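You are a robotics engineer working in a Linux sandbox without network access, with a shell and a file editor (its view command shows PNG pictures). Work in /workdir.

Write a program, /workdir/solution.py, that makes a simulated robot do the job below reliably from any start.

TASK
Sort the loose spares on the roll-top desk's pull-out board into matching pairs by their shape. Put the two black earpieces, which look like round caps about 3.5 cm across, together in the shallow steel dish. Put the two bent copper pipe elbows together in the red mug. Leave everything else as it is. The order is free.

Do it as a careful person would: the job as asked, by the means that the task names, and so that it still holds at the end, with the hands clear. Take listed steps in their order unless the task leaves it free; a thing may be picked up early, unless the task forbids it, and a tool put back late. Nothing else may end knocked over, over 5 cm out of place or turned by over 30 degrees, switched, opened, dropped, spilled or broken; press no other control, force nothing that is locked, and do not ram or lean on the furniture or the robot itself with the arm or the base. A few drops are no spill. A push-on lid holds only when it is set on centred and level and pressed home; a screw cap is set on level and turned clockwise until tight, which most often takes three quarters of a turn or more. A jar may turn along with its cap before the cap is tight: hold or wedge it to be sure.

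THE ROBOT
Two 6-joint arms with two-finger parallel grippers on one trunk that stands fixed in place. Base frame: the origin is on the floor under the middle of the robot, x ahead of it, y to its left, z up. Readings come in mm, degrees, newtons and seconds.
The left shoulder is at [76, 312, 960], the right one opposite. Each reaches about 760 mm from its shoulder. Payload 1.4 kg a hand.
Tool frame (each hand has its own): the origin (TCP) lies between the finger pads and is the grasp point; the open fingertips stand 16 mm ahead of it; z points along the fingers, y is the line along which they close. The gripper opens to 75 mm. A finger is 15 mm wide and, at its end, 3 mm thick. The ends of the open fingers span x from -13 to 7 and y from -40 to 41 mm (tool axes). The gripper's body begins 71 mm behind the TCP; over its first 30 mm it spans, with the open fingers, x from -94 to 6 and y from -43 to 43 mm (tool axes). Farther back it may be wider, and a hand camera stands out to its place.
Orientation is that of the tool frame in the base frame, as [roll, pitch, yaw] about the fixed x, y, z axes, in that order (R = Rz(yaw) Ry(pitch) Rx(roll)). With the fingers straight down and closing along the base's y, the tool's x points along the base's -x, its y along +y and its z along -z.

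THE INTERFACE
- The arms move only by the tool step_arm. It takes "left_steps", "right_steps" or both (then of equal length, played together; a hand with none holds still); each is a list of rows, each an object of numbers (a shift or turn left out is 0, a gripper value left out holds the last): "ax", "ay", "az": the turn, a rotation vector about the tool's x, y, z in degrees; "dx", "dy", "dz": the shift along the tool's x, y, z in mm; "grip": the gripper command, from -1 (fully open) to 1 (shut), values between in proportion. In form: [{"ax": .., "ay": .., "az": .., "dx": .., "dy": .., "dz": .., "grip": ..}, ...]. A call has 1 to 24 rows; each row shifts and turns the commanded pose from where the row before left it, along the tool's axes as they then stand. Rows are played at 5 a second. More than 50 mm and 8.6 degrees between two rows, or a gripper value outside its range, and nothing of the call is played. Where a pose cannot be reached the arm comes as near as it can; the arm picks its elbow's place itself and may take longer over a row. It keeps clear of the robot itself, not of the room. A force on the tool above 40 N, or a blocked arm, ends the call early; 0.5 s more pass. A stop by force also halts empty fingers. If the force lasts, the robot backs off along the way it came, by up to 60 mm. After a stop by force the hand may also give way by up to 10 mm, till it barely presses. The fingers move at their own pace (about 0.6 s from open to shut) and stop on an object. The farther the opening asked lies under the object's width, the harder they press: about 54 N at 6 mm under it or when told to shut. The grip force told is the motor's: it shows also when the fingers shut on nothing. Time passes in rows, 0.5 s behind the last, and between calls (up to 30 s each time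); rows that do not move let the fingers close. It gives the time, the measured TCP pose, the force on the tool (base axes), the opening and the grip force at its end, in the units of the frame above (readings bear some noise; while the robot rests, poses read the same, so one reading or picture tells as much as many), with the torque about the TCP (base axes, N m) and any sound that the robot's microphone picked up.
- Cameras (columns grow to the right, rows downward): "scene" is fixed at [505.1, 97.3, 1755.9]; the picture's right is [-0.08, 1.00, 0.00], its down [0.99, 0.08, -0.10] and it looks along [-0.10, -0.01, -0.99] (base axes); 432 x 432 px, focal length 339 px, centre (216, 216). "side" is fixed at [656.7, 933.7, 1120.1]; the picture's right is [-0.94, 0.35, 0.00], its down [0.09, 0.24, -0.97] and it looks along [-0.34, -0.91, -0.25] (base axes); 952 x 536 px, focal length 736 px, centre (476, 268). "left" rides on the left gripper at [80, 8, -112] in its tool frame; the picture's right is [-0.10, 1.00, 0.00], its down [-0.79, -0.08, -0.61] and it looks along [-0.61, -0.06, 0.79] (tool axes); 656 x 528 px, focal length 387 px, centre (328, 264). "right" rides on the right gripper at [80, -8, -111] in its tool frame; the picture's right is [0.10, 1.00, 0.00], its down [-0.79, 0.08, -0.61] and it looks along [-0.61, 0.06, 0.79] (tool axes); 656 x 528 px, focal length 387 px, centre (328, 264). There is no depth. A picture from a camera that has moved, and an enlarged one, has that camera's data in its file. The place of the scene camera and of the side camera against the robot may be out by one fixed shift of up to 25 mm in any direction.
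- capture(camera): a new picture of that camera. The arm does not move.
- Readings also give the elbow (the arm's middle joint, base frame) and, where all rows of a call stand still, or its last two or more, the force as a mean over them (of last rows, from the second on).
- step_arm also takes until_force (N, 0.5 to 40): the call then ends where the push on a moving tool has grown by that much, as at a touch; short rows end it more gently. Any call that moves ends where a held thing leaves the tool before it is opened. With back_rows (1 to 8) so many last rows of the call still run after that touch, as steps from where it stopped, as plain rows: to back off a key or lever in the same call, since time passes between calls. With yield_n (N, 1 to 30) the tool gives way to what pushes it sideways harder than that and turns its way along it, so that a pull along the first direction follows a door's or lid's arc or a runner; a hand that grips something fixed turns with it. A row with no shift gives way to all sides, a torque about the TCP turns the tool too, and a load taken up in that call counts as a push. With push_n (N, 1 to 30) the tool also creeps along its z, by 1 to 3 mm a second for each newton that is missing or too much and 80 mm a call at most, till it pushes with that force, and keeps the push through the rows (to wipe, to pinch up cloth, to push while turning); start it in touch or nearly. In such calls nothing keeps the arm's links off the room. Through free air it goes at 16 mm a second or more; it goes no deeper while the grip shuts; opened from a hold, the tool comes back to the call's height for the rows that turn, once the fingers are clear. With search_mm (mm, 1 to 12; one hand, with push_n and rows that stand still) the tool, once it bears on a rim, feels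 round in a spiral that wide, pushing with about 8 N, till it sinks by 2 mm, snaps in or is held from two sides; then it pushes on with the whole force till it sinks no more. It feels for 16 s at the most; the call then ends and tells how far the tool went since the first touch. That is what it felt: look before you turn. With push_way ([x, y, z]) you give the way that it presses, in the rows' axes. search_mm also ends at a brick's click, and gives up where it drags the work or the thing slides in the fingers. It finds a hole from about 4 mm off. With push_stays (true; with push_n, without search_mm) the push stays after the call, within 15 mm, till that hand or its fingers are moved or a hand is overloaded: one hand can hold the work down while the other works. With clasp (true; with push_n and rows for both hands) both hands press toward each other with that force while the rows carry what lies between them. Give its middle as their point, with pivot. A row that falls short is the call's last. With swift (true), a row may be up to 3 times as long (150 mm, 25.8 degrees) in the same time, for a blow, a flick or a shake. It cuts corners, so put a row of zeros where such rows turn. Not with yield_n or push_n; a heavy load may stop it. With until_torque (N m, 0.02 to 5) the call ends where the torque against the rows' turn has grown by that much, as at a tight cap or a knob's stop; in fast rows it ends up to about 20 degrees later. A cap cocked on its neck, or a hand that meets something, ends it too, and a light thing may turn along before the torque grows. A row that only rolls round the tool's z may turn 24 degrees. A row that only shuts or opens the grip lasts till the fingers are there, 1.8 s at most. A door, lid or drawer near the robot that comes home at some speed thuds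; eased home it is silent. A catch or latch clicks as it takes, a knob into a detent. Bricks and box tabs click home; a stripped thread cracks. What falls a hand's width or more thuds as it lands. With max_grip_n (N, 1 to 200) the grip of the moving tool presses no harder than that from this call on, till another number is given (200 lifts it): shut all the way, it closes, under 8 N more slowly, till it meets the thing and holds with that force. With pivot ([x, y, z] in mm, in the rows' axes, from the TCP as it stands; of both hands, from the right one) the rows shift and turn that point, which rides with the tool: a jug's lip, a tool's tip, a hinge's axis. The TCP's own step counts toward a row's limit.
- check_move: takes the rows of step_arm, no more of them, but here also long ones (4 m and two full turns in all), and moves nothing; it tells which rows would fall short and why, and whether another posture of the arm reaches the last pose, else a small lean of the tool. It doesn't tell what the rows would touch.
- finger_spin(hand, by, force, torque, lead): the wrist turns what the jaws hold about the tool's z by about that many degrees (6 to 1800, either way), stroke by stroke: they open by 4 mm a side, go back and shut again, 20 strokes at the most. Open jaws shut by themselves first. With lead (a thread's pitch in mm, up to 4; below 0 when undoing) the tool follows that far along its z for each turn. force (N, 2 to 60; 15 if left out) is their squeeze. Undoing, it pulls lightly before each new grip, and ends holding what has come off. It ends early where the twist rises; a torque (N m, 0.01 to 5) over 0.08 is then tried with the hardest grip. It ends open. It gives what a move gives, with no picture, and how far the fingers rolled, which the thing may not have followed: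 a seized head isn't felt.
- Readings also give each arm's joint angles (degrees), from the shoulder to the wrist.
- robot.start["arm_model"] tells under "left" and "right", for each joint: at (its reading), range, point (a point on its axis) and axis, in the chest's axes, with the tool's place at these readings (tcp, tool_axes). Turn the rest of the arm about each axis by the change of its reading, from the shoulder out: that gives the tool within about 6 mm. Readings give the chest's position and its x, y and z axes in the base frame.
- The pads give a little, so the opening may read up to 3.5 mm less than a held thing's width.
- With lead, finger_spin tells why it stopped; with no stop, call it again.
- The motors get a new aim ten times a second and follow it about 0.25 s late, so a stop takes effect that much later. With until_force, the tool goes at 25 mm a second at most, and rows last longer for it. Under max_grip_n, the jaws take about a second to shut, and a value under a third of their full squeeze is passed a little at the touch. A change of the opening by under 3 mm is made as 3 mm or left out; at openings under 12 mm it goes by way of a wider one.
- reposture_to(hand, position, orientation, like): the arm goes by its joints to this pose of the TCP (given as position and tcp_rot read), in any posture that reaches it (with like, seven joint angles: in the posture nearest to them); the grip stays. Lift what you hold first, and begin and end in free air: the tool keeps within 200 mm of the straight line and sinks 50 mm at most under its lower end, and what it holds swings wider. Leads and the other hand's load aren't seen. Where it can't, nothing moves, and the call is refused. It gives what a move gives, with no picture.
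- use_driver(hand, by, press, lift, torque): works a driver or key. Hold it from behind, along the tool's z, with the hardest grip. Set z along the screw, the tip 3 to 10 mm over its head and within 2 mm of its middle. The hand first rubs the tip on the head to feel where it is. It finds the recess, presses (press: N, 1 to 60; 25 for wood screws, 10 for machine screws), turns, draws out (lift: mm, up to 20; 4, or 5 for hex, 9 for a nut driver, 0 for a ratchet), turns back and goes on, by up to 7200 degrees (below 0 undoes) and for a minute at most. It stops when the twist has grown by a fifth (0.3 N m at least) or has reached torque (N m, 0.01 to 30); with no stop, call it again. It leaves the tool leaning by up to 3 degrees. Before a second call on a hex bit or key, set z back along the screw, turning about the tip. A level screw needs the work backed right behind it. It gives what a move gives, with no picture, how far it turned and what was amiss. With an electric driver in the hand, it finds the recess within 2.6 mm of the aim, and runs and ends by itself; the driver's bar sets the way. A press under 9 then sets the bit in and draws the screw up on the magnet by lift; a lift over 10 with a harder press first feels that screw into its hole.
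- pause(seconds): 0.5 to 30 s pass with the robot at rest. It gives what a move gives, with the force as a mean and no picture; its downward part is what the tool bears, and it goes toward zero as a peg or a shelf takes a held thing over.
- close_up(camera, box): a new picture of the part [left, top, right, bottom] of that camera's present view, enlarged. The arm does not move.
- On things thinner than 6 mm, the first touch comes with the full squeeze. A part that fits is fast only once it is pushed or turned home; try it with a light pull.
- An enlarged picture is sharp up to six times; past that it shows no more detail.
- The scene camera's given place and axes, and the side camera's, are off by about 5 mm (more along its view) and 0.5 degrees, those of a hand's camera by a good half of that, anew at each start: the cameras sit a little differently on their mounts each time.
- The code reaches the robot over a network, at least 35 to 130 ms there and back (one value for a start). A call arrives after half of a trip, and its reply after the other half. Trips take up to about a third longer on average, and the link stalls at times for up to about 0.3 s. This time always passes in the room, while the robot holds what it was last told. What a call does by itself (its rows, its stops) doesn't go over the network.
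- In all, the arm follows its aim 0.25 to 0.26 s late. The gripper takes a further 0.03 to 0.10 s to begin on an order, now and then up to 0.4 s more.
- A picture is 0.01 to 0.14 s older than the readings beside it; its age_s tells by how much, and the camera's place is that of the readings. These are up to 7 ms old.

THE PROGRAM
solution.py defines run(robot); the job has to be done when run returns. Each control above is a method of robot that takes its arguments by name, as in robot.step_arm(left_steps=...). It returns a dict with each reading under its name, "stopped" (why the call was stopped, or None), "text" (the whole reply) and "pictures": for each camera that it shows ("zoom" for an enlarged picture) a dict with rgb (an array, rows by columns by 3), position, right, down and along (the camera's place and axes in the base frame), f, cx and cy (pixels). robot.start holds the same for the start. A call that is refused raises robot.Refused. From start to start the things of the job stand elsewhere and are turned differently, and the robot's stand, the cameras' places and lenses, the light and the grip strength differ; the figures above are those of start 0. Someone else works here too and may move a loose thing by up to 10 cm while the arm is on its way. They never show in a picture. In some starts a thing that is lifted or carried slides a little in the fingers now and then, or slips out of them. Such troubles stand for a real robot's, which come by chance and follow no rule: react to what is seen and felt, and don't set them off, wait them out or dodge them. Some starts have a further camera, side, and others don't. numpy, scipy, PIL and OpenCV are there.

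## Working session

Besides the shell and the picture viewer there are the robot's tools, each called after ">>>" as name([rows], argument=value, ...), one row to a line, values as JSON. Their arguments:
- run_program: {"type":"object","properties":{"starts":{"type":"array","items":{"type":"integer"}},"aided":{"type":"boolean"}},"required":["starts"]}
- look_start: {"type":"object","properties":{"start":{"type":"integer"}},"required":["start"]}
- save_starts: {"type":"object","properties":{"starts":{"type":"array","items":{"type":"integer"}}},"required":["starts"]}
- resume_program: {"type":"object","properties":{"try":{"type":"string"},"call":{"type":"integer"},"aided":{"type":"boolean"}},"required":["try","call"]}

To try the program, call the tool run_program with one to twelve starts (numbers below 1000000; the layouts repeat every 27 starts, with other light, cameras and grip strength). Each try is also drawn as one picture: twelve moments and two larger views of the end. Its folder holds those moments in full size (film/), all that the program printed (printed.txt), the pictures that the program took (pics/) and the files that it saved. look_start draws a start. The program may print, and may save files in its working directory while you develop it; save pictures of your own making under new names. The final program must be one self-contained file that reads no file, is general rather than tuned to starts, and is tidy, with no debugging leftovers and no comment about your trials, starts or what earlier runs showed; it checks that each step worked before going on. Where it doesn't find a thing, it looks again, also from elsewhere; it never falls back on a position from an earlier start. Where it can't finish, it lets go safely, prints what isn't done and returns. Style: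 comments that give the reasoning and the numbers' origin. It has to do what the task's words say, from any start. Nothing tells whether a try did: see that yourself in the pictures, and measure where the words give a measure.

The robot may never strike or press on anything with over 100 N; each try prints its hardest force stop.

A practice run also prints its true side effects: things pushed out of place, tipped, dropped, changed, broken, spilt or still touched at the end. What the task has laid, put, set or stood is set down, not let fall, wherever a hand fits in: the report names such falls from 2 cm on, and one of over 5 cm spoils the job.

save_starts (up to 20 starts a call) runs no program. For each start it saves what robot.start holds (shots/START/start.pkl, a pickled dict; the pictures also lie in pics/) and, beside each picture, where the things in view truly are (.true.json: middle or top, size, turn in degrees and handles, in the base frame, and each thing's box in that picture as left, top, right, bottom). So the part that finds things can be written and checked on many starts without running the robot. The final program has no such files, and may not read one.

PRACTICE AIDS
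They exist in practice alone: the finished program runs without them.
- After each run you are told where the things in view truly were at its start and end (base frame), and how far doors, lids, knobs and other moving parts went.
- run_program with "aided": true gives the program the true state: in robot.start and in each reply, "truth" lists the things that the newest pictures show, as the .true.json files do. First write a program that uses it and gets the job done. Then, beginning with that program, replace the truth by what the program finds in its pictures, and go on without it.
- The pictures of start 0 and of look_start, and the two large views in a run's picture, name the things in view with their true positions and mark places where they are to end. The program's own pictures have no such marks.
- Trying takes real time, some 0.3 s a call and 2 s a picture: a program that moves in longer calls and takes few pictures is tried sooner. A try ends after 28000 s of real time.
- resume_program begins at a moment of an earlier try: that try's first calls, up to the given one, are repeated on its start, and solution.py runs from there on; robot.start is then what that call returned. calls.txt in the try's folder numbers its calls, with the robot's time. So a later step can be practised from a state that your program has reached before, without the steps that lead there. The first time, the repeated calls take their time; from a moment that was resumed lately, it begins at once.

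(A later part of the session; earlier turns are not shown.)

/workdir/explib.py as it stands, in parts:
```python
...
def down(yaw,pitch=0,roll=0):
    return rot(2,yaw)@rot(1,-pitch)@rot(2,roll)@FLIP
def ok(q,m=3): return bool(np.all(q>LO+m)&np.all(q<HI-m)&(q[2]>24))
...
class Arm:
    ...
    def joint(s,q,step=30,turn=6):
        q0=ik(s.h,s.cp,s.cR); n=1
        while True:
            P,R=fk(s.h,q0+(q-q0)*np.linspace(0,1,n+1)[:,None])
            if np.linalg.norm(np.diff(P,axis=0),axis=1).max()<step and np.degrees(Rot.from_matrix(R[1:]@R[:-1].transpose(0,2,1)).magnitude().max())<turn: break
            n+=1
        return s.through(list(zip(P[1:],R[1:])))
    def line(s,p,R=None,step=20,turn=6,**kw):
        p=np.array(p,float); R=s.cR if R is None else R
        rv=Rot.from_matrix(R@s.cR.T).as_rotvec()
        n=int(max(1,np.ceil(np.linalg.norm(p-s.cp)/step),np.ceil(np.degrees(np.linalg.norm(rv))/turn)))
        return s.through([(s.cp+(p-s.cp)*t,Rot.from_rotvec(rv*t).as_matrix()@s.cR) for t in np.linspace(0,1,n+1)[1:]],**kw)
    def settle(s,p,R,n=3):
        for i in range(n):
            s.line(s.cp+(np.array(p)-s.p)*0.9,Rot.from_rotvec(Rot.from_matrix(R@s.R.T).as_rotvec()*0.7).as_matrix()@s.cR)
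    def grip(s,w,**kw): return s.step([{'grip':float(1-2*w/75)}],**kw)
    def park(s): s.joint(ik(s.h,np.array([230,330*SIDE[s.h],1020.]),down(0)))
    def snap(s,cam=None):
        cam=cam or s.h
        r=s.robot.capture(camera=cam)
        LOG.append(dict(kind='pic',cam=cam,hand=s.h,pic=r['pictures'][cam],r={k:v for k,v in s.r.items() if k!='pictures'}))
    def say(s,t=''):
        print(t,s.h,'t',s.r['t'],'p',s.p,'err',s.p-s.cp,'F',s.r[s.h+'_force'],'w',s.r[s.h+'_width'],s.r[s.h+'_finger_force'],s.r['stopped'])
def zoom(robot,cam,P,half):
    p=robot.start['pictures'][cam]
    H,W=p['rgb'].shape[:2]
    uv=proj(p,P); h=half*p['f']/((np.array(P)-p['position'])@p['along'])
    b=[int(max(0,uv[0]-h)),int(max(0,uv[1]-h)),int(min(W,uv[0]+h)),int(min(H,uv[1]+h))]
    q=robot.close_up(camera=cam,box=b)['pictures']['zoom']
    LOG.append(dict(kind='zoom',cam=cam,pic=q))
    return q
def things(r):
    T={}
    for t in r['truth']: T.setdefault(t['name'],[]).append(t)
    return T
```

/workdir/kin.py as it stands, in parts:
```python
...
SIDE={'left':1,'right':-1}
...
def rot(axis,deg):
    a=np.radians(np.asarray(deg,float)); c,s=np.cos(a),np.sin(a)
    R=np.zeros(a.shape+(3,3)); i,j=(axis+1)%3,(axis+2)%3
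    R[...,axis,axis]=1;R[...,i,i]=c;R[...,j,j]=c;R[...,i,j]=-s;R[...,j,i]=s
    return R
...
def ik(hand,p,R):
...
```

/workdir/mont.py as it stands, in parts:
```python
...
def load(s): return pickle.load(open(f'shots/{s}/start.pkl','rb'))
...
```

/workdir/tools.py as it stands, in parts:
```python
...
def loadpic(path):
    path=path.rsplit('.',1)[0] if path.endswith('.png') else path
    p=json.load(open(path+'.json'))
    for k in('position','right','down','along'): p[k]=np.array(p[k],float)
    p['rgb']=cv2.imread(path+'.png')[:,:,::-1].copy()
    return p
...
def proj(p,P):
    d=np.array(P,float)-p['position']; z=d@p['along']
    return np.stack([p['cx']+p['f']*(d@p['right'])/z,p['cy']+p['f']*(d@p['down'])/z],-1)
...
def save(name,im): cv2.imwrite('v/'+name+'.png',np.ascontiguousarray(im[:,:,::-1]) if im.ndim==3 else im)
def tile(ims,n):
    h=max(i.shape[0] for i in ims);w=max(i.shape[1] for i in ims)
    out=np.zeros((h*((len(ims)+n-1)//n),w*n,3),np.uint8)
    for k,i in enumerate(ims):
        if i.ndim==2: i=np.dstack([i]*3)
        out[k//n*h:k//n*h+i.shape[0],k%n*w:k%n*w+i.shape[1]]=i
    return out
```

>>> run_program(starts=[2,7,11], aided=true)

```text
start 2: the program ran to its end; ended at 143 s after 109 calls; force stops 0; side effects: none; picture: runs/005_start2/film.png
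truly, at the start (base frame, mm): earpiece middle [647.0, 170.0, 750.0], turned -150.0 degrees; steel parts dish middle [525.0, 32.0, 759.0], turned 180.0 degrees; earpiece middle [635.0, 127.0, 751.0], turned -150.0 degrees; copper elbow middle [513.0, 251.0, 744.0], turned -66.0 degrees; mug middle [469.0, -126.0, 783.0], turned -110.0 degrees; copper elbow middle [632.0, -151.0, 744.0], turned 71.0 degrees; case opener middle [560.0, 167.0, 747.0], turned 155.0 degrees; work mat middle [570.0, 55.0, 736.0], turned -179.0 degrees
truly, at the end (base frame, mm): earpiece middle [647.0, 170.0, 750.0], turned -150.0 degrees; steel parts dish middle [525.0, 32.0, 759.0], turned 180.0 degrees; earpiece middle [635.0, 127.0, 751.0], turned -150.0 degrees; copper elbow middle [513.0, 251.0, 744.0], turned -66.0 degrees; mug middle [469.0, -126.0, 783.0], turned -110.0 degrees; copper elbow middle [632.0, -151.0, 744.0], turned 71.0 degrees; black desk chair backrest middle [207.0, 655.0, 742.0], turned to -0.0 degrees (shut 0.0, open 18.0)
truly, parts that move: black desk chair backrest turns from 0 (shut) to 18 (open) degrees: -0 at the start, -0 to -0 on the way, -0 at the end; roll-top desk right writing board slides from 0 (shut) to 320 (open) mm: 300 at the start, 300 to 300 on the way, 300 at the end
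p [497.8 188.  836.6] err [1.1 0.1 3.2] F [-5.8, 0.6, 0.9] w 75.0 0.1 None
 left t 33.0 p [581.4 107.8 846.7] err [-0.1  2.4 -8.5] F [5.6, -1.7, -0.2] w 55.0 0.1 None
 left t 35.9 p [447.1  22.4 852.4] err [ 1.   0.7 -6.4] F [5.3, -0.5, -0.8] w 29.9 0.1 None
 left t 41.4 p [530.2 182.2 872.7] err [ 0.5 -0.9  3.4] F [-4.6, 1.9, -1.6] w 74.8 0.1 None
 left t 46.3 p [552.8 123.4 834.2] err [-2.2  1.7 -7.7] F [5.0, -1.8, -0.2] w 54.8 0.0 None
 left t 49.4 p [520.6  58.7 859. ] err [0.4 3.4 1. ] F [6.7, -3.7, 1.8] w 74.8 0.0 None
 left t 54.0 p [539.4  42.3 846.5] err [-1.   2.6 -8.2] F [5.0, -2.4, -1.9] w 54.8 0.0 None
 left t 57.9 p [514.5 157.2 841.8] err [ 1.   0.4 -5.5] F [3.7, -2.1, -1.4] w 54.8 0.1 None
 left t 61.0 p [505.9 235.1 851. ] err [ 0.8 -1.8 -6. ] F [3.0, -0.8, -1.2] w 29.7 0.0 None
 left t 65.5 p [494.  155.1 858.9] err [-0.8  3.1 -5.3] F [1.6, -1.0, -1.3] w 75.0 0.0 None
 left t 71.8 p [452.8  43.8 860.6] err [0.9 0.8 4.6] F [-0.6, 0.5, 1.8] w 75.0 0.0 None
 right t 80.5 p [ 459.  -167.   903.1] err [-3.2  1.   3.6] F [-4.6, -1.6, 0.0] w 55.0 0.1 None
 right t 83.5 p [ 579.1 -152.   891.2] err [-3.   2.3  3.5] F [-2.9, -0.6, 0.0] w 55.0 0.1 None
 right t 85.8 p [ 534.8 -160.5  892.7] err [-2.   1.1 -4.7] F [-2.9, -0.1, -1.5] w 75.0 0.0 None
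 right t 92.3 p [ 580.4 -172.3  890.7] err [1.3 1.2 3.6] F [-0.8, -0.3, 0.0] w 30.4 0.0 None
 right t 96.4 p [ 548.7 -146.8  877.9] err [-1.  -0.8 -5.8] F [4.3, 2.2, 0.6] w 74.8 0.1 None
 right t 98.9 p [ 579.1 -155.4  888.5] err [-0.1 -0.3  3.8] F [-6.6, -1.8, -1.4] w 29.7 0.0 None
 right t 102.6 p [522.7 -64.4 888.7] err [ 2.  -0.5  3.9] F [-2.4, -1.5, 0.3] w 29.7 0.2 None
 right t 108.8 p [534.8 -92.3 880. ] err [-1.  -1.4 -7. ] F [6.0, 3.6, 0.3] w 54.8 0.1 None
 right t 111.0 p [458.9 -60.2 897.1] err [ 0.9 -1.5  4. ] F [-6.3, -4.8, -1.1] w 54.8 0.0 None
 right t 114.3 p [534.3 -64.6 885.2] err [-1.4 -0.1 -7.5] F [5.6, 3.0, 1.1] w 54.8 0.2 None
 right t 117.2 p [556.6 121.8 860.7] err [1.  0.1 5.6] F [-0.3, -0.6, 1.0] w 54.8 0.0 None
 right t 121.1 p [ 462.  -138.2  883.6] err [-0.3  1.2 -4.1] F [3.7, 1.8, 0.0] w 74.8 0.0 None
 right t 125.8 p [ 555.5 -161.1  892.6] err [-3.1  1.6  2.4] F [-4.6, -2.1, -0.3] w 74.8 0.0 None
 right t 131.9 p [544.6 114.8 865. ] err [ 2.3 -0.5  7.3] F [-6.7, -5.9, 0.0] w 74.8 0.0 None
 right t 134.4 p [571.9  82.4 841. ] err [ -1.9  -2.  -11.1] F [5.1, 5.7, -1.0] w 54.8 0.1 None
 right t 136.8 p [591.1  -2.1 843.6] err [-2.2  0.3 -7.9] F [6.1, 4.6, -1.0] w 54.8 0.1 None

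start 7: the program ran to its end; ended at 149 s after 111 calls; force stops 0; side effects: none; picture: runs/005_start7/film.png
truly, at the start (base frame, mm): earpiece middle [696.0, 170.0, 750.0], turned -150.0 degrees; steel parts dish middle [575.0, 33.0, 759.0], turned 180.0 degrees; earpiece middle [685.0, 127.0, 751.0], turned -150.0 degrees; copper elbow middle [498.0, 238.0, 744.0], turned 53.0 degrees; mug middle [545.0, -129.0, 783.0], turned -90.0 degrees; copper elbow middle [695.0, -110.0, 744.0], turned -45.0 degrees; case opener middle [610.0, 167.0, 747.0], turned 155.0 degrees
truly, at the end (base frame, mm): earpiece middle [696.0, 170.0, 750.0], turned -150.0 degrees; steel parts dish middle [575.0, 33.0, 759.0], turned 180.0 degrees; earpiece middle [685.0, 127.0, 751.0], turned -150.0 degrees; copper elbow middle [498.0, 238.0, 744.0], turned 53.0 degrees; mug middle [545.0, -129.0, 783.0], turned -90.0 degrees; copper elbow middle [695.0, -110.0, 744.0], turned -45.0 degrees; black desk chair backrest middle [257.0, 655.0, 742.0], turned to -0.0 degrees (shut 0.0, open 18.0)
truly, parts that move: black desk chair backrest turns from 0 (shut) to 18 (open) degrees: -0 at the start, -0 to -0 on the way, -0 at the end; roll-top desk right writing board slides from 0 (shut) to 320 (open) mm: 300 at the start, 300 to 300 on the way, 300 at the end
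] err [-1.7 -0.8 -4.1] F [4.4, -0.9, -0.5] w 29.8 0.1 None
 left t 40.1 p [636.9 146.4 868.8] err [-1.3 -0.2  4. ] F [-6.2, 0.7, 0.8] w 29.8 0.1 None
 left t 43.5 p [523.6  47.3 848.3] err [ 1.2  0.6 -6.8] F [3.7, -1.2, 0.1] w 29.8 0.1 None
 left t 47.9 p [689.1 251.1 869.4] err [ 1.4 -0.3  6.1] F [0.0, -0.2, 0.8] w 54.8 0.1 None
 left t 56.0 p [561.  244.6 847. ] err [-0.3  1.3 -6.5] F [3.6, 0.0, -1.9] w 54.8 0.1 None
 left t 58.9 p [507.7 233.3 850. ] err [ 0.3 -0.5  3. ] F [-4.7, 1.5, 0.0] w 54.8 0.0 None
 left t 63.2 p [585.7 114.7 844.7] err [-1.8  3.7  3.5] F [-6.4, 2.3, -0.4] w 54.8 0.0 None
 left t 67.7 p [543.8 142.4 853.9] err [-1.4  4.3 -6.8] F [2.7, -0.6, -1.1] w 74.8 0.0 None
 left t 70.6 p [578.  236.3 847.8] err [ 1.  -2.8  3.8] F [-7.8, 0.2, 0.2] w 30.2 0.0 None
 left t 77.0 p [507.1  68.7 839.1] err [-1.6  3.3 -6.9] F [5.3, -2.1, -0.2] w 30.2 0.0 None
 left t 81.3 p [650.3 132.1 851.8] err [-3.8 -4.1  5.6] F [0.5, -0.1, 1.0] w 55.2 0.0 None
 right t 90.8 p [ 531.5 -164.5  889.8] err [-2.2  0.9  1.5] F [-8.2, -2.4, -1.3] w 29.6 0.1 None
 right t 94.9 p [508.4 -76.5 884.9] err [ 0.5 -1.7 -7.6] F [-0.9, -0.5, -0.2] w 75.0 0.1 None
 right t 97.2 p [ 543.2 -154.3  891.9] err [-0.3 -0.9 -4.4] F [5.3, 1.4, 0.0] w 75.0 0.0 None
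 right t 100.4 p [ 527.2 -184.9  891.6] err [-0.2 -1.1  2.8] F [-3.6, -0.6, -0.5] w 30.2 0.1 None
 right t 103.2 p [523.3 -92.9 886.2] err [-1.2  0.1 -6.7] F [5.4, 1.9, -0.1] w 30.2 0.2 None
 right t 105.9 p [ 597.5 -105.6  885.1] err [-0.8 -0.7  4.2] F [-6.3, -2.1, -1.0] w 30.2 0.1 None
 right t 108.3 p [622.5 -21.7 887.4] err [ 1.6 -1.2  6.3] F [-5.7, -2.5, 0.0] w 30.2 0.0 None
 right t 111.6 p [ 581.4 -141.8  880.9] err [-0.8  1.6 -6.6] F [5.1, 1.2, -1.1] w 30.2 0.0 None
 right t 116.1 p [566.6 -74.8 883.8] err [-0.  -2.6 -7.4] F [4.5, 2.2, 0.8] w 55.2 0.1 None
 right t 121.3 p [ 585.6 -174.2  897.5] err [-1.2  0.6  5.1] F [-7.2, -1.3, -1.0] w 55.2 0.0 None
 right t 126.8 p [500.6 -58.8 879. ] err [-0.2 -0.4 -1.2] F [-1.3, -1.1, -1.8] w 55.2 0.1 None
 right t 130.7 p [ 500.8 -145.2  870.6] err [-1.5 -0.3 -4.6] F [4.9, 2.2, -0.3] w 75.0 0.0 None
 right t 133.4 p [522.  -54.1 885.9] err [-3.4 -2.8 -3.9] F [4.2, 2.3, 0.0] w 55.0 0.0 None
 right t 137.3 p [ 669.9 -154.6  904.2] err [-0.7  1.1  5.2] F [-8.0, -2.8, -1.3] w 55.0 0.1 None
 right t 140.2 p [ 509.7 -127.5  891.8] err [ 2.5 -4.  -5. ] F [4.6, 0.2, -0.1] w 55.0 0.0 None
 right t 144.0 p [ 639.7 -182.2  905.8] err [-2.2  2.7  6. ] F [-0.1, 0.3, -0.3] w 75.0 0.0 None

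start 11: the program ran to its end; ended at 131 s after 109 calls; force stops 0; side effects: none; picture: runs/005_start11/film.png
truly, at the start (base frame, mm): earpiece middle [597.0, 220.0, 750.0], turned -150.0 degrees; steel parts dish middle [475.0, 82.0, 759.0], turned 180.0 degrees; earpiece middle [585.0, 177.0, 751.0], turned -150.0 degrees; copper elbow middle [492.0, 289.0, 744.0], turned -142.0 degrees; mug middle [414.0, -83.0, 783.0], turned -144.0 degrees; copper elbow middle [578.0, -95.0, 744.0], turned -131.0 degrees; case opener middle [510.0, 217.0, 747.0], turned 155.0 degrees; work mat middle [520.0, 105.0, 736.0], turned -179.0 degrees; wristwatch middle [588.0, 306.0, 741.0], turned -140.0 degrees; link tool middle [613.0, 110.0, 744.0], turned 180.0 degrees; roll-top desk right writing board middle [588.0, 92.0, 725.0], slid to 300.0 (shut 0.0, open 320.0)
truly, at the end (base frame, mm): earpiece middle [597.0, 220.0, 750.0], turned -150.0 degrees; steel parts dish middle [475.0, 82.0, 759.0], turned 180.0 degrees; earpiece middle [585.0, 177.0, 751.0], turned -150.0 degrees; copper elbow middle [492.0, 289.0, 744.0], turned -142.0 degrees; mug middle [414.0, -83.0, 783.0], turned -144.0 degrees; copper elbow middle [578.0, -95.0, 744.0], turned -131.0 degrees; case opener middle [510.0, 217.0, 747.0], turned 155.0 degrees
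truly, parts that move: roll-top desk right writing board slides from 0 (shut) to 320 (open) mm: 300 at the start, 300 to 300 on the way, 300 at the end
e
 left t 25.7 p [506.2 289.9 850.8] err [-0.6  1.  -1.6] F [-1.2, 0.5, -0.7] w 75.2 0.0 None
 left t 30.4 p [593.4 150.7 851.6] err [-0.9  4.7 -8.7] F [5.8, -0.6, -0.3] w 55.2 0.0 None
 left t 36.0 p [525.7 298.1 868.2] err [-0.5 -1.6  2.7] F [-6.6, 0.1, -0.4] w 55.2 0.0 None
 left t 38.8 p [399.  227.3 835.6] err [ 0.7  0.9 -3. ] F [3.8, -0.1, -0.7] w 30.0 0.1 None
 left t 42.3 p [434.6 137.7 840.7] err [1.  2.9 2.2] F [-3.5, 2.9, 0.0] w 30.0 0.2 None
 left t 44.7 p [474.9 189.4 855.1] err [-0.8 -0.8 -4.2] F [4.8, -1.5, -0.1] w 30.0 0.1 None
 left t 47.8 p [455.9 175.2 858.9] err [-0.5  0.6 -4.5] F [2.6, -1.0, -2.2] w 74.8 0.0 None
 left t 50.4 p [450.1 180.2 845. ] err [-0.   1.3  1.6] F [-2.9, 1.0, -1.3] w 30.0 0.0 None
 left t 53.0 p [484.5 116.9 855.5] err [1.6 1.  4.1] F [0.7, -0.1, 0.7] w 55.2 0.1 None
 left t 55.6 p [468.5 118.1 867.1] err [-1.1  0.3  0.7] F [-3.1, 0.8, -0.2] w 55.2 0.0 None
 left t 58.4 p [487.9 122.1 847.4] err [-2.9 -0.5  2.7] F [-6.3, 1.8, 0.0] w 75.2 0.2 None
 right t 67.0 p [ 434.7 -114.9  902.8] err [-2.6 -3.2  2.9] F [-1.8, -0.9, -1.1] w 75.2 0.1 None
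 right t 72.7 p [411.6 -88.9 876.1] err [-1.   0.1 -5.1] F [-0.1, -0.1, -2.7] w 55.2 0.1 None
 right t 76.8 p [461.8 -76.8 883.5] err [ 0.6 -3.   2.5] F [-5.9, -3.5, -0.7] w 55.2 0.0 None
 right t 80.2 p [495.3 -64.8 873.8] err [ 0.4 -3.7 -7.3] F [-1.0, 0.2, -1.5] w 75.2 0.1 None
 right t 83.8 p [473.5 -81.5 869.6] err [ 0.3 -1.2 -5.2] F [2.8, 0.2, -0.7] w 30.0 0.0 None
 right t 86.7 p [473.  -78.1 889.4] err [0.5 0.9 3.7] F [-6.1, -3.6, -1.8] w 30.0 0.0 None
 right t 89.5 p [447.3   0.8 872.7] err [ 2.2 -2.4 -6.5] F [5.4, 2.9, 0.4] w 30.0 0.1 None
 right t 94.9 p [480.1 -17.7 892.6] err [-1.1  0.8  4.4] F [-3.6, -2.8, 0.2] w 74.8 0.0 None
 right t 100.8 p [420.5 -70.1 889.7] err [ 2.  -2.9 -3. ] F [3.7, 2.0, -0.4] w 74.8 0.0 None
 right t 104.6 p [604.8  69.8 873. ] err [ 2.2 -0.7  5.6] F [-6.1, -4.8, -1.0] w 29.6 0.1 None
 right t 110.0 p [401.5  -2.7 893.5] err [ 1.1 -0.7 -5.2] F [2.8, 2.2, -0.6] w 74.8 0.0 None
 right t 113.0 p [448.1 -74.1 893.9] err [-0.2  0.9 -3.5] F [2.2, 2.5, 0.1] w 30.4 0.2 None
 right t 117.0 p [451.1 -78.1 894.9] err [ 1.3 -1.5 -4.6] F [2.7, 1.8, -0.4] w 30.4 0.0 None
 right t 120.7 p [ 420.2 -120.4  897.4] err [ 0.3  1.2 -2.1] F [3.4, 2.2, -0.1] w 74.8 0.0 None
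 right t 123.5 p [484.4 -25.6 892.2] err [ 0.7 -2.4  4. ] F [-2.7, -2.3, -1.0] w 30.0 0.1 None
 right t 127.0 p [407.5 -66.6 892.9] err [ 3.4 -1.4 -4. ] F [5.1, 2.5, -0.4] w 55.2 0.1 None
```

```bash
cd /workdir; cat >> tools.py <<'E'
def ortho(pics,z,x0,x1,y0,y1,s=1.0):
    Y,X=np.meshgrid(np.arange(y0,y1,1/s),np.arange(x0,x1,1/s))
    P=np.dstack([X,Y,np.full_like(X,z)])
    out=np.zeros(X.shape+(3,),np.uint8)
    for p in pics:
        uv=proj(p,P).astype(np.float32)-0.5
        H,W=p['rgb'].shape[:2]
        m=(uv[...,0]>=0)&(uv[...,0]<=W-1)&(uv[...,1]>=0)&(uv[...,1]<=H-1)
        out[m]=cv2.remap(p['rgb'],uv[...,0],uv[...,1],cv2.INTER_LINEAR)[m]
    return out
E
python3 -c "
from tools import *
ims=[]
for s,dx,dy in[(7,50,0),(11,-50,50)]:
    L=pickle.load(open(f'runs/005_start{s}/log.pkl','rb'))
    Z=[e['pic'] for e in L if e.get('cam')=='scene']
    ims.append(ortho(Z,738,380+dx,720+dx,-230+dy,320+dy,1.7))
    H=[e['pic'] for e in L if e.get('cam') in('left',)]
    ims.append(ortho(H[3:4],738,380+dx,720+dx,-230+dy,320+dy,1.7))
save('a',tile(ims,2))
"
```

```text
(no output)
```

View /workdir/v/a.png

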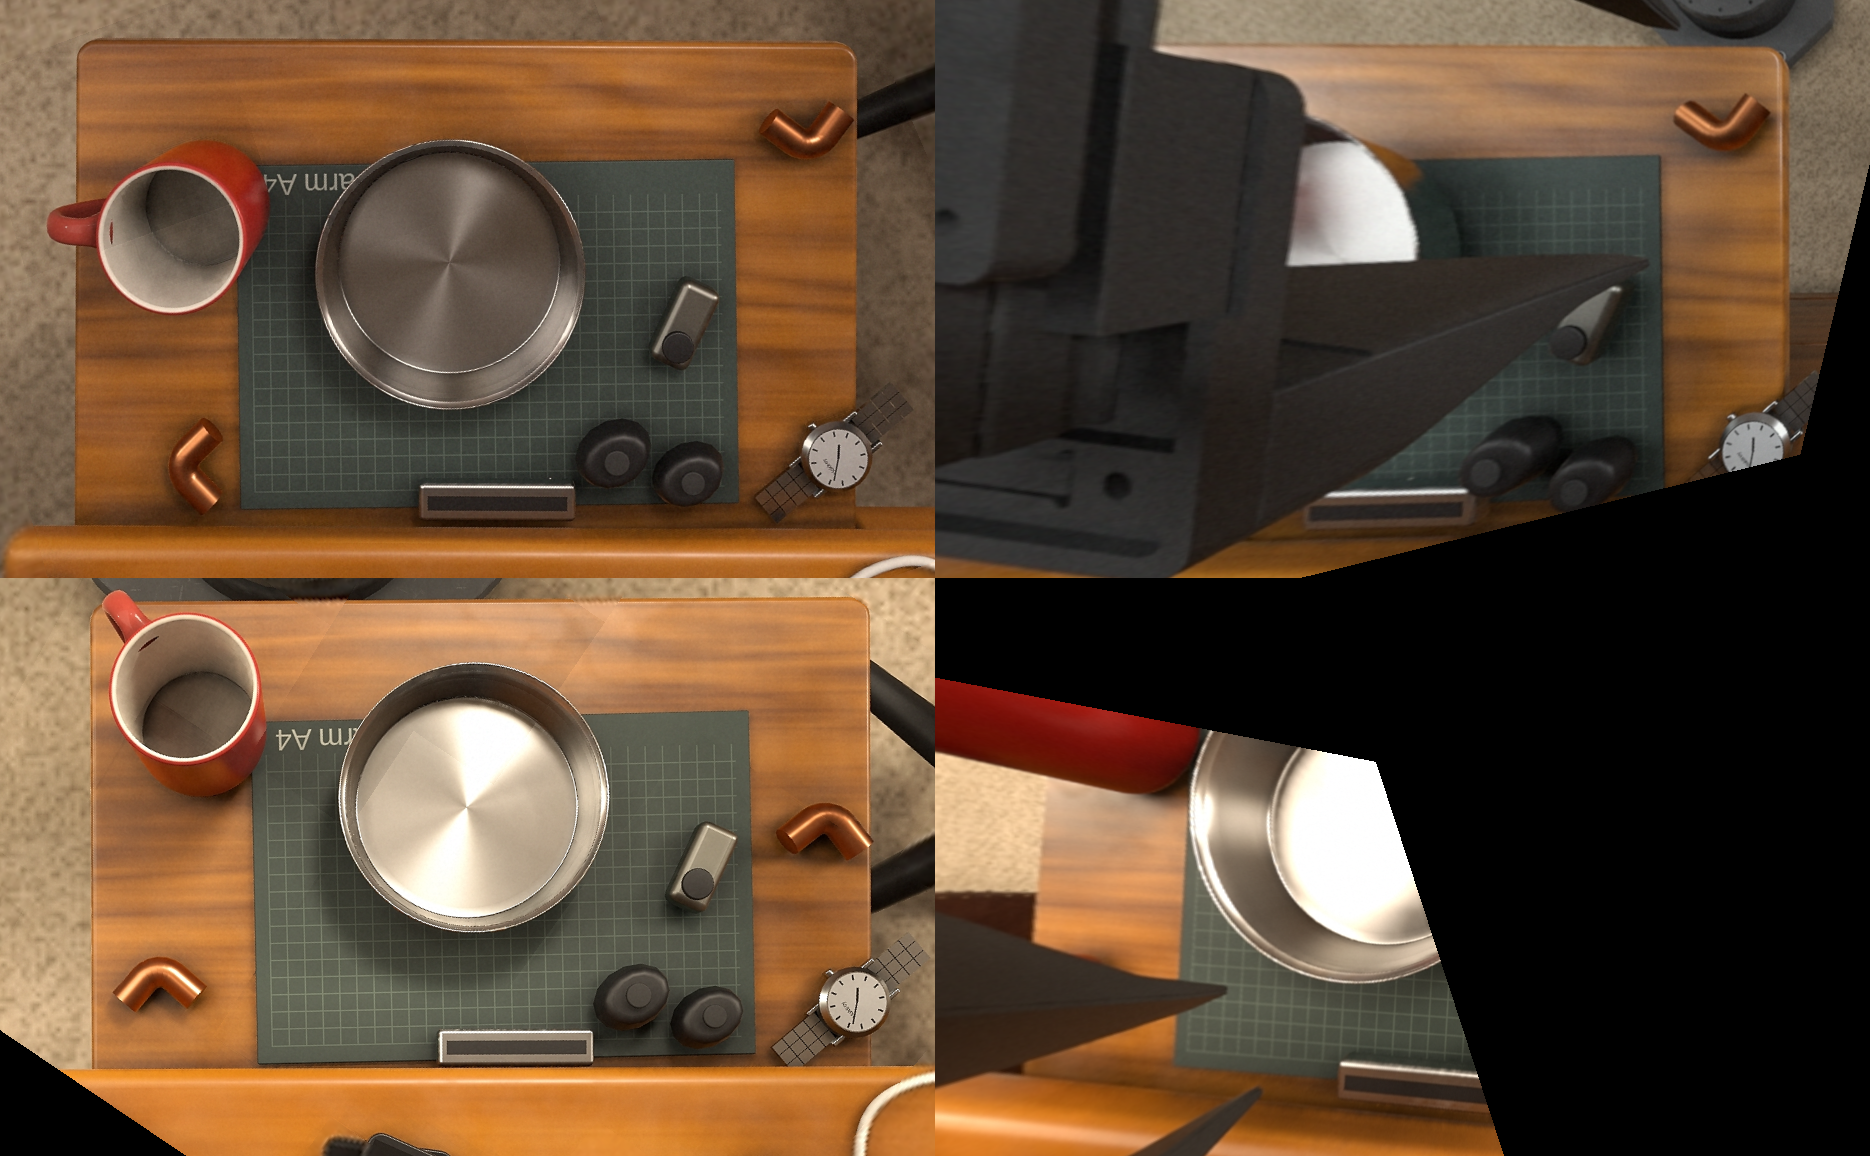

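```bash
cd /workdir; cat kin.py explib.py > solution.py; cat >> solution.py <<'E'
def run(robot):
    T=things(robot.start)
    e=min(T['copper elbow'],key=lambda t:t['centre'][1]); m=T['mug'][0]
    M=np.array(m['centre'])-19*rot(2,m['yaw'])[:,0]
    Re=rot(2,e['yaw']); bend=np.array(e['centre'])+Re@[10.5,-10.5,0]
    a=Arm(robot,'right'); Arm(robot,'left').park()
    best=None
    for leg in(-Re[:,0],Re[:,1]):
        g=bend+leg*21; az=np.degrees(np.arctan2(leg[1],leg[0]))
        for yaw in(az,az+180):
            for th in range(0,45,5):
                R=down(yaw,th); p=g-R[:,2]*10
                if ok(ik('right',p,R)) and ok(ik('right',p+[0,0,40],R)) and (best is None or th<best[0]): best=(th,p,R,yaw)
    th,p,R,yaw=best; print(th,p,yaw)
    hi=down(yaw,th)
    a.joint(ik('right',np.array([450,-150,950.]),down(20,20)))
    a.joint(ik('right',np.array([p[0]-30,p[1],900.]),down(20,30,yaw-20 if abs(yaw-20)<118 else 0)))
    a.joint(ik('right',p+[0,0,40],R)); a.grip(45); a.settle(p+[0,0,40],R); a.snap()
    a.line(a.cp+[0,0,-40],step=10); a.settle(p,R); a.say(); a.snap()
    a.grip(0,max_grip_n=30); a.say(); a.snap(); zoom(robot,'side',p,80)
    a.line(a.cp+[0,0,40],step=10)
    a.joint(ik('right',np.array([p[0]-30,p[1],900.]),down(20,30,yaw-20 if abs(yaw-20)<118 else 0)))
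    R=down(30,5); t=np.array([M[0],M[1],870])+R[:,0]*0
    a.joint(ik('right',t,R)); a.settle(t,R); a.snap(); a.say()
    t[2]=832; a.line(a.cp+[0,0,-38],step=10); a.settle(t,R); a.snap(); a.say(); zoom(robot,'side',t,80)
    print(a.grip(28)['text'][:1000].count('thud')); a.snap()
    a.line(a.cp+[0,0,40]); a.snap(); a.park(); zoom(robot,'scene',M,70)
E
```

```text
(no output)
```

>>> run_program(starts=[1], aided=true)

```text
start 1: the program ran to its end; ended at 33 s after 36 calls; force stops 0; side effects: none; picture: runs/006_start1/film.png
truly, at the start (base frame, mm): earpiece middle [597.0, 220.0, 750.0], turned -150.0 degrees; steel parts dish middle [475.0, 82.0, 759.0], turned 180.0 degrees; earpiece middle [585.0, 177.0, 751.0], turned -150.0 degrees; copper elbow middle [503.0, 283.0, 744.0], turned -160.0 degrees; mug middle [445.0, -80.0, 783.0], turned -90.0 degrees; copper elbow middle [580.0, -67.0, 744.0], turned -50.0 degrees; black desk chair backrest middle [157.0, 705.0, 742.0], turned to -0.0 degrees (shut 0.0, open 18.0); work mat middle [520.0, 105.0, 736.0], turned -179.0 degrees
truly, at the end (base frame, mm): earpiece middle [597.0, 220.0, 750.0], turned -150.0 degrees; steel parts dish middle [475.0, 82.0, 759.0], turned 180.0 degrees; earpiece middle [585.0, 177.0, 751.0], turned -150.0 degrees; copper elbow middle [503.0, 283.0, 744.0], turned -160.0 degrees; mug middle [444.0, -80.0, 783.0], turned -92.0 degrees; copper elbow middle [445.0, -66.0, 753.0], turned -36.0 degrees; case opener middle [510.0, 217.0, 747.0], turned 155.0 degrees
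truly, parts that move: black desk chair backrest turns from 0 (shut) to 18 (open) degrees: -0 at the start, -0 to -0 on the way, -0 at the end; roll-top desk right writing board slides from 0 (shut) to 320 (open) mm: 300 at the start, 299.9 to 300 on the way, 299.9 at the end
25 [591.6 -71.  753.1] 40.00000000000001
 right t 14.4 p [593.5 -69.8 765.9] err [ 7.7  6.4 49.6] F [-11.5, -3.7, 14.4] w 44.7 0.0 None
 right t 16.4 p [594.6 -70.5 752.2] err [ 8.8  5.7 35.9] F [2.2, 0.6, 9.1] w 17.4 27.5 None
 right t 23.5 p [445.  -60.2 870.4] err [ 1.  -2.   2.5] F [-5.1, -3.1, -0.7] w 17.4 27.2 None
 right t 27.2 p [447.7 -60.3 831.5] err [11.7  1.4  7.8] F [-5.0, -3.4, 0.1] w 17.4 27.2 None
0
```

View /workdir/runs/006_start1/film.png

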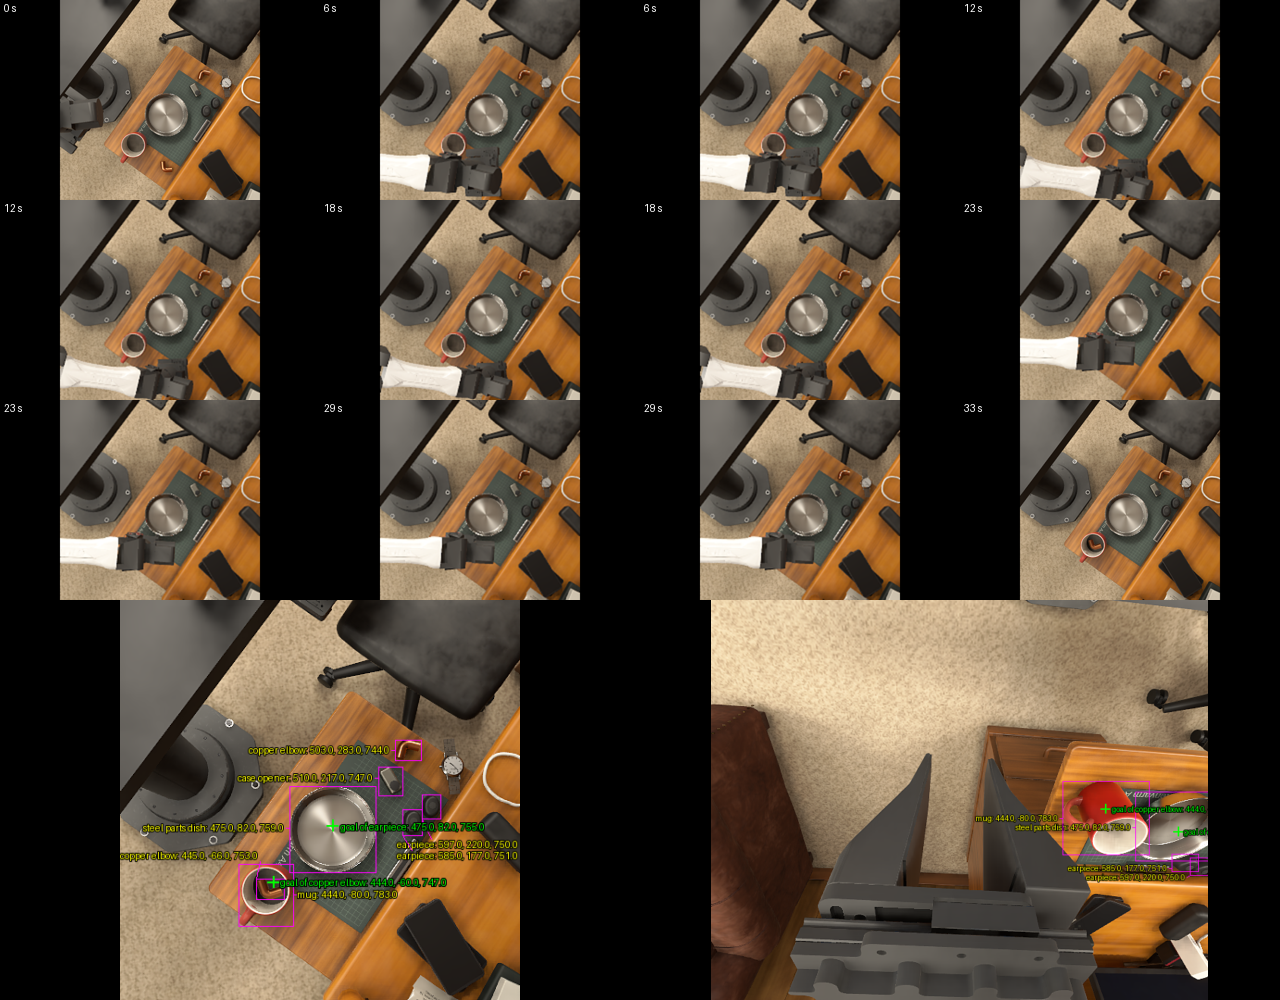

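```bash
cd /workdir; cat runs/006_start1/printed.txt | tail -3; python3 -c "
from tools import *
f=sorted(glob.glob('runs/006_start1/pics/*.png'))[4:]
print([x[-13:] for x in f])
save('a',tile([cv2.resize(loadpic(x)['rgb'],None,fx=.7,fy=.7,interpolation=cv2.INTER_AREA)[:,:560] for x in f],3))
"
```

```text
 right t 23.5 p [445.  -60.2 870.4] err [ 1.  -2.   2.5] F [-5.1, -3.1, -0.7] w 17.4 27.2 None
 right t 27.2 p [447.7 -60.3 831.5] err [11.7  1.4  7.8] F [-5.0, -3.4, 0.1] w 17.4 27.2 None
0
['010_right.png', '016_right.png', '018_right.png', '/019_zoom.png', '028_right.png', '033_right.png', '/034_zoom.png', '036_right.png', '039_right.png', '/041_zoom.png']
```

View /workdir/v/a.png

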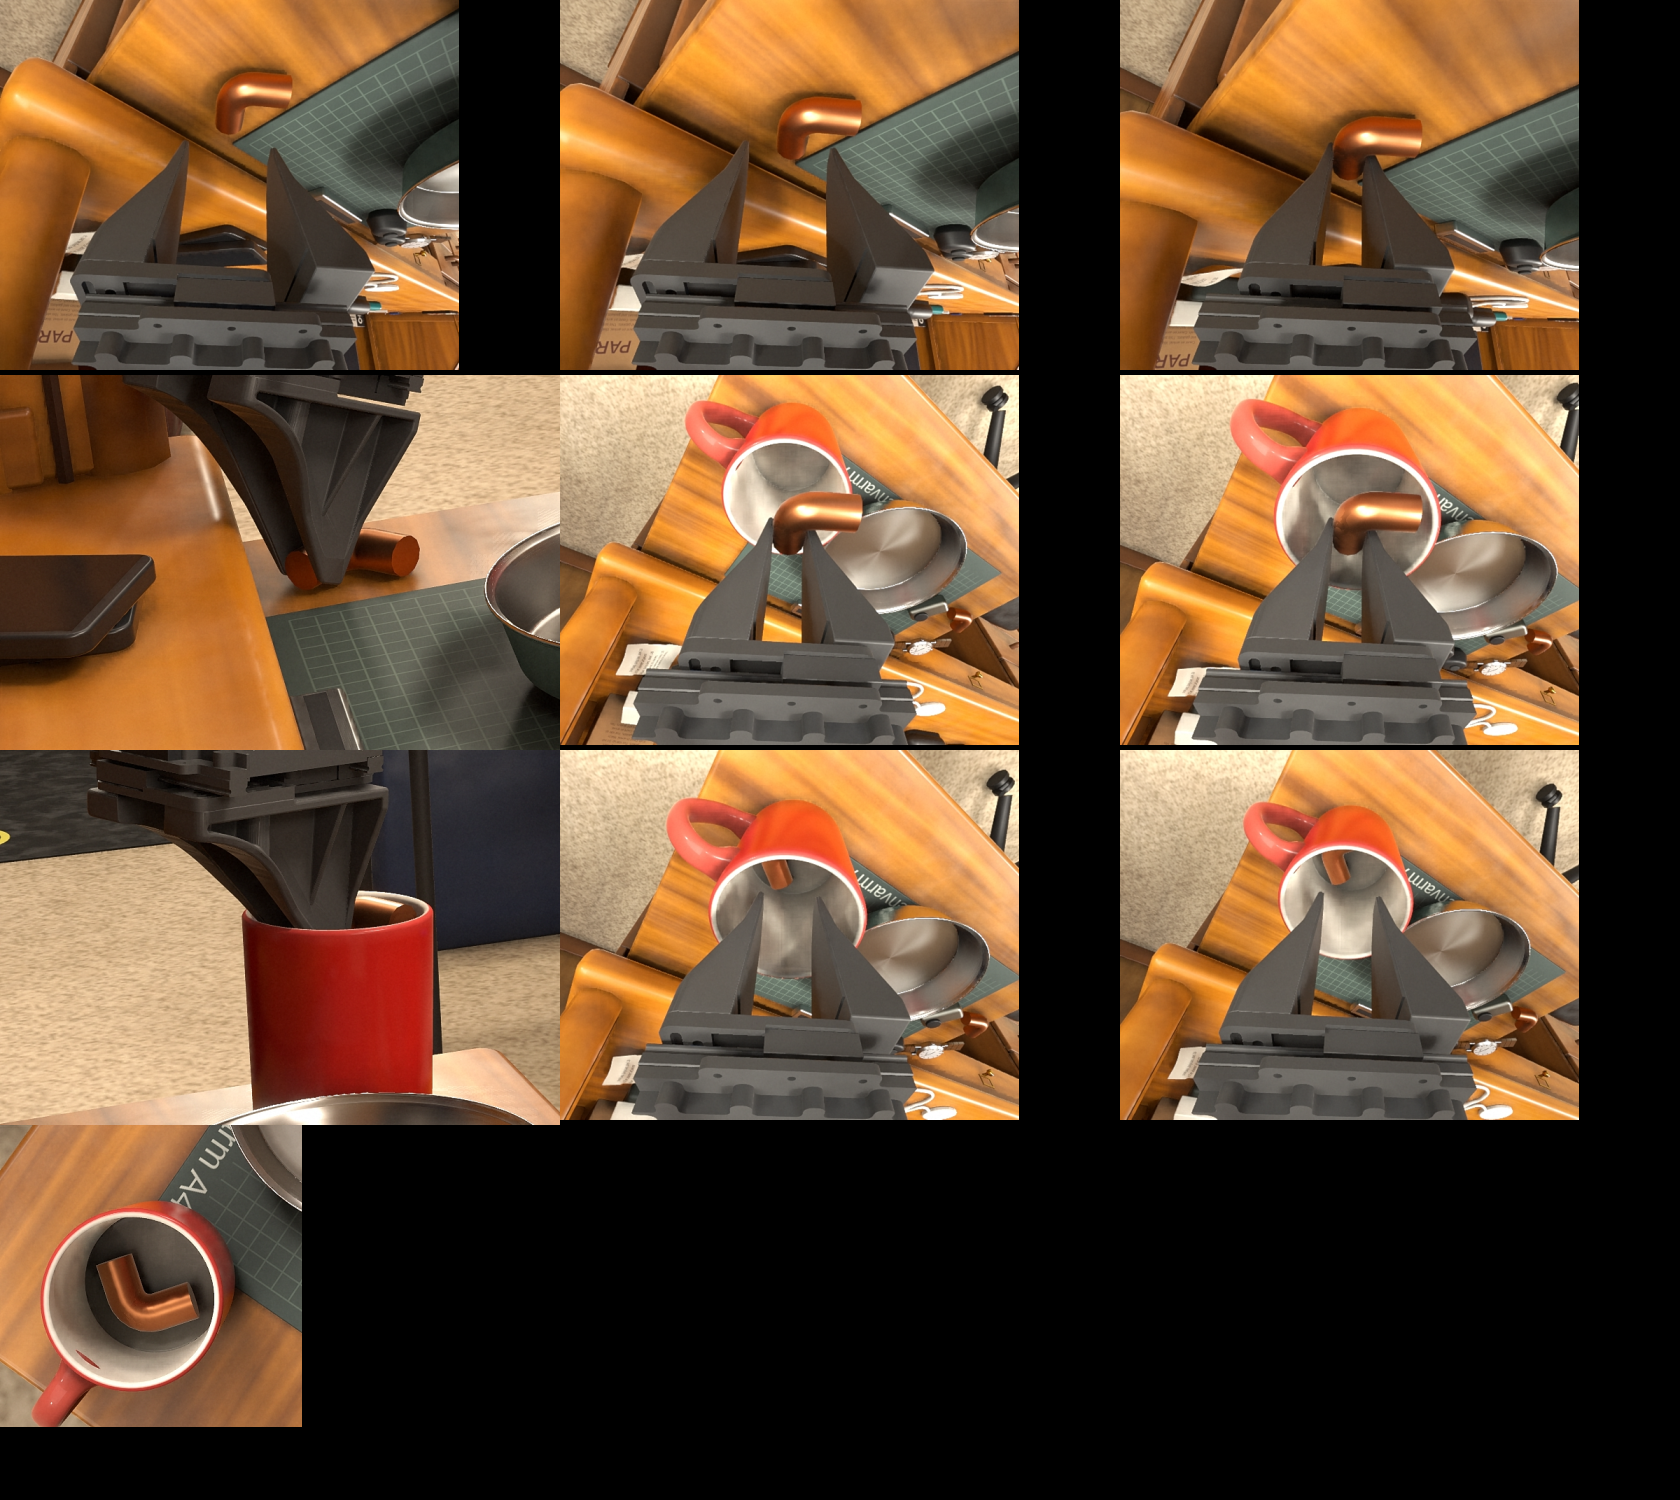

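```bash
cd /workdir; python3 -c "
from tools import *;from kin import *
np.set_printoptions(precision=2)
for s in(2,7,11):
  L=pickle.load(open(f'runs/005_start{s}/log.pkl','rb'))
  for h in SIDE:
    M=[e for e in L if e['kind']=='move' and e['hand']==h]
    C=np.array([ik(h,e['cp'],e['cR']) for e in M]);Q=np.array([ik(h,np.array(e['r'][h+'_position']),Rot.from_euler('xyz',e['r'][h+'_tcp_rot'],degrees=True).as_matrix()) for e in M])
    d=np.diff(C,axis=0);E=(C-Q)[1:]
    print(s,h,' | '.join('%.2f±%.2f %.2f±%.2f'%(E[d[:,j]>3,j].mean(),E[d[:,j]>3,j].std(),E[d[:,j]<-3,j].mean(),E[d[:,j]<-3,j].std()) for j in range(6)))
"
python3 -c "
from tools import *
ims=[]
def ch(im):
    L=np.log(cv2.GaussianBlur(im.astype(np.float32),(0,0),0.8)+6)
    return [np.clip((L[...,0]-L[...,1]+0.3)*170,0,255).astype(np.uint8),np.clip((L[...,1]-L[...,2]+0.2)*200,0,255).astype(np.uint8)]
for s,dx,dy in[(7,50,0),(11,-50,50)]:
    L=pickle.load(open(f'runs/005_start{s}/log.pkl','rb'))
    Z=[e['pic'] for e in L if e.get('cam')=='scene']
    ims+=ch(ortho(Z,738,380+dx,720+dx,-230+dy,320+dy,1.2))
for n in('010_right','033_right'): ims+=[x[:408] for x in ch(loadpic('runs/006_start1/pics/'+n)['rgb'])]
save('a',tile(ims,2))
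"
```

```text
2 left 0.20±0.11 -0.02±0.20 | 0.91±0.41 -0.80±0.42 | 0.12±0.48 -0.96±1.08 | 0.49±0.45 -0.16±0.36 | 0.18±0.10 -0.23±0.09 | 0.36±0.07 -0.08±0.30
2 right 0.07±0.10 -0.23±0.05 | 0.57±0.27 -0.82±0.18 | 0.36±0.25 -0.16±0.49 | 0.28±0.43 -0.48±0.23 | 0.32±0.21 -0.32±0.08 | 0.27±0.14 -0.31±0.16
7 left 0.21±0.13 -0.09±0.22 | 0.75±0.23 -0.75±0.20 | 0.40±0.20 -0.47±0.44 | 0.05±0.28 -0.45±0.20 | 0.20±0.12 -0.23±0.12 | 0.36±0.19 -0.23±0.25
7 right 0.15±0.13 -0.28±0.29 | 0.84±0.33 -0.70±0.41 | 0.31±0.36 -0.55±0.64 | 0.15±0.38 -0.37±0.20 | 0.39±0.14 -0.46±0.11 | 0.14±0.35 -0.43±0.13
11 left 0.28±0.09 -0.09±0.09 | 0.81±0.27 -0.73±0.28 | 0.29±0.37 -0.84±0.43 | 0.59±0.28 -0.17±0.22 | 0.36±0.13 -0.35±0.09 | 0.35±0.18 -0.28±0.11
11 right 0.33±0.10 -0.13±0.05 | 0.78±0.24 -0.92±0.24 | 0.53±0.22 -0.76±0.49 | 0.30±0.32 -0.35±0.22 | 0.26±0.13 -0.37±0.16 | 0.35±0.13 -0.18±0.12
```

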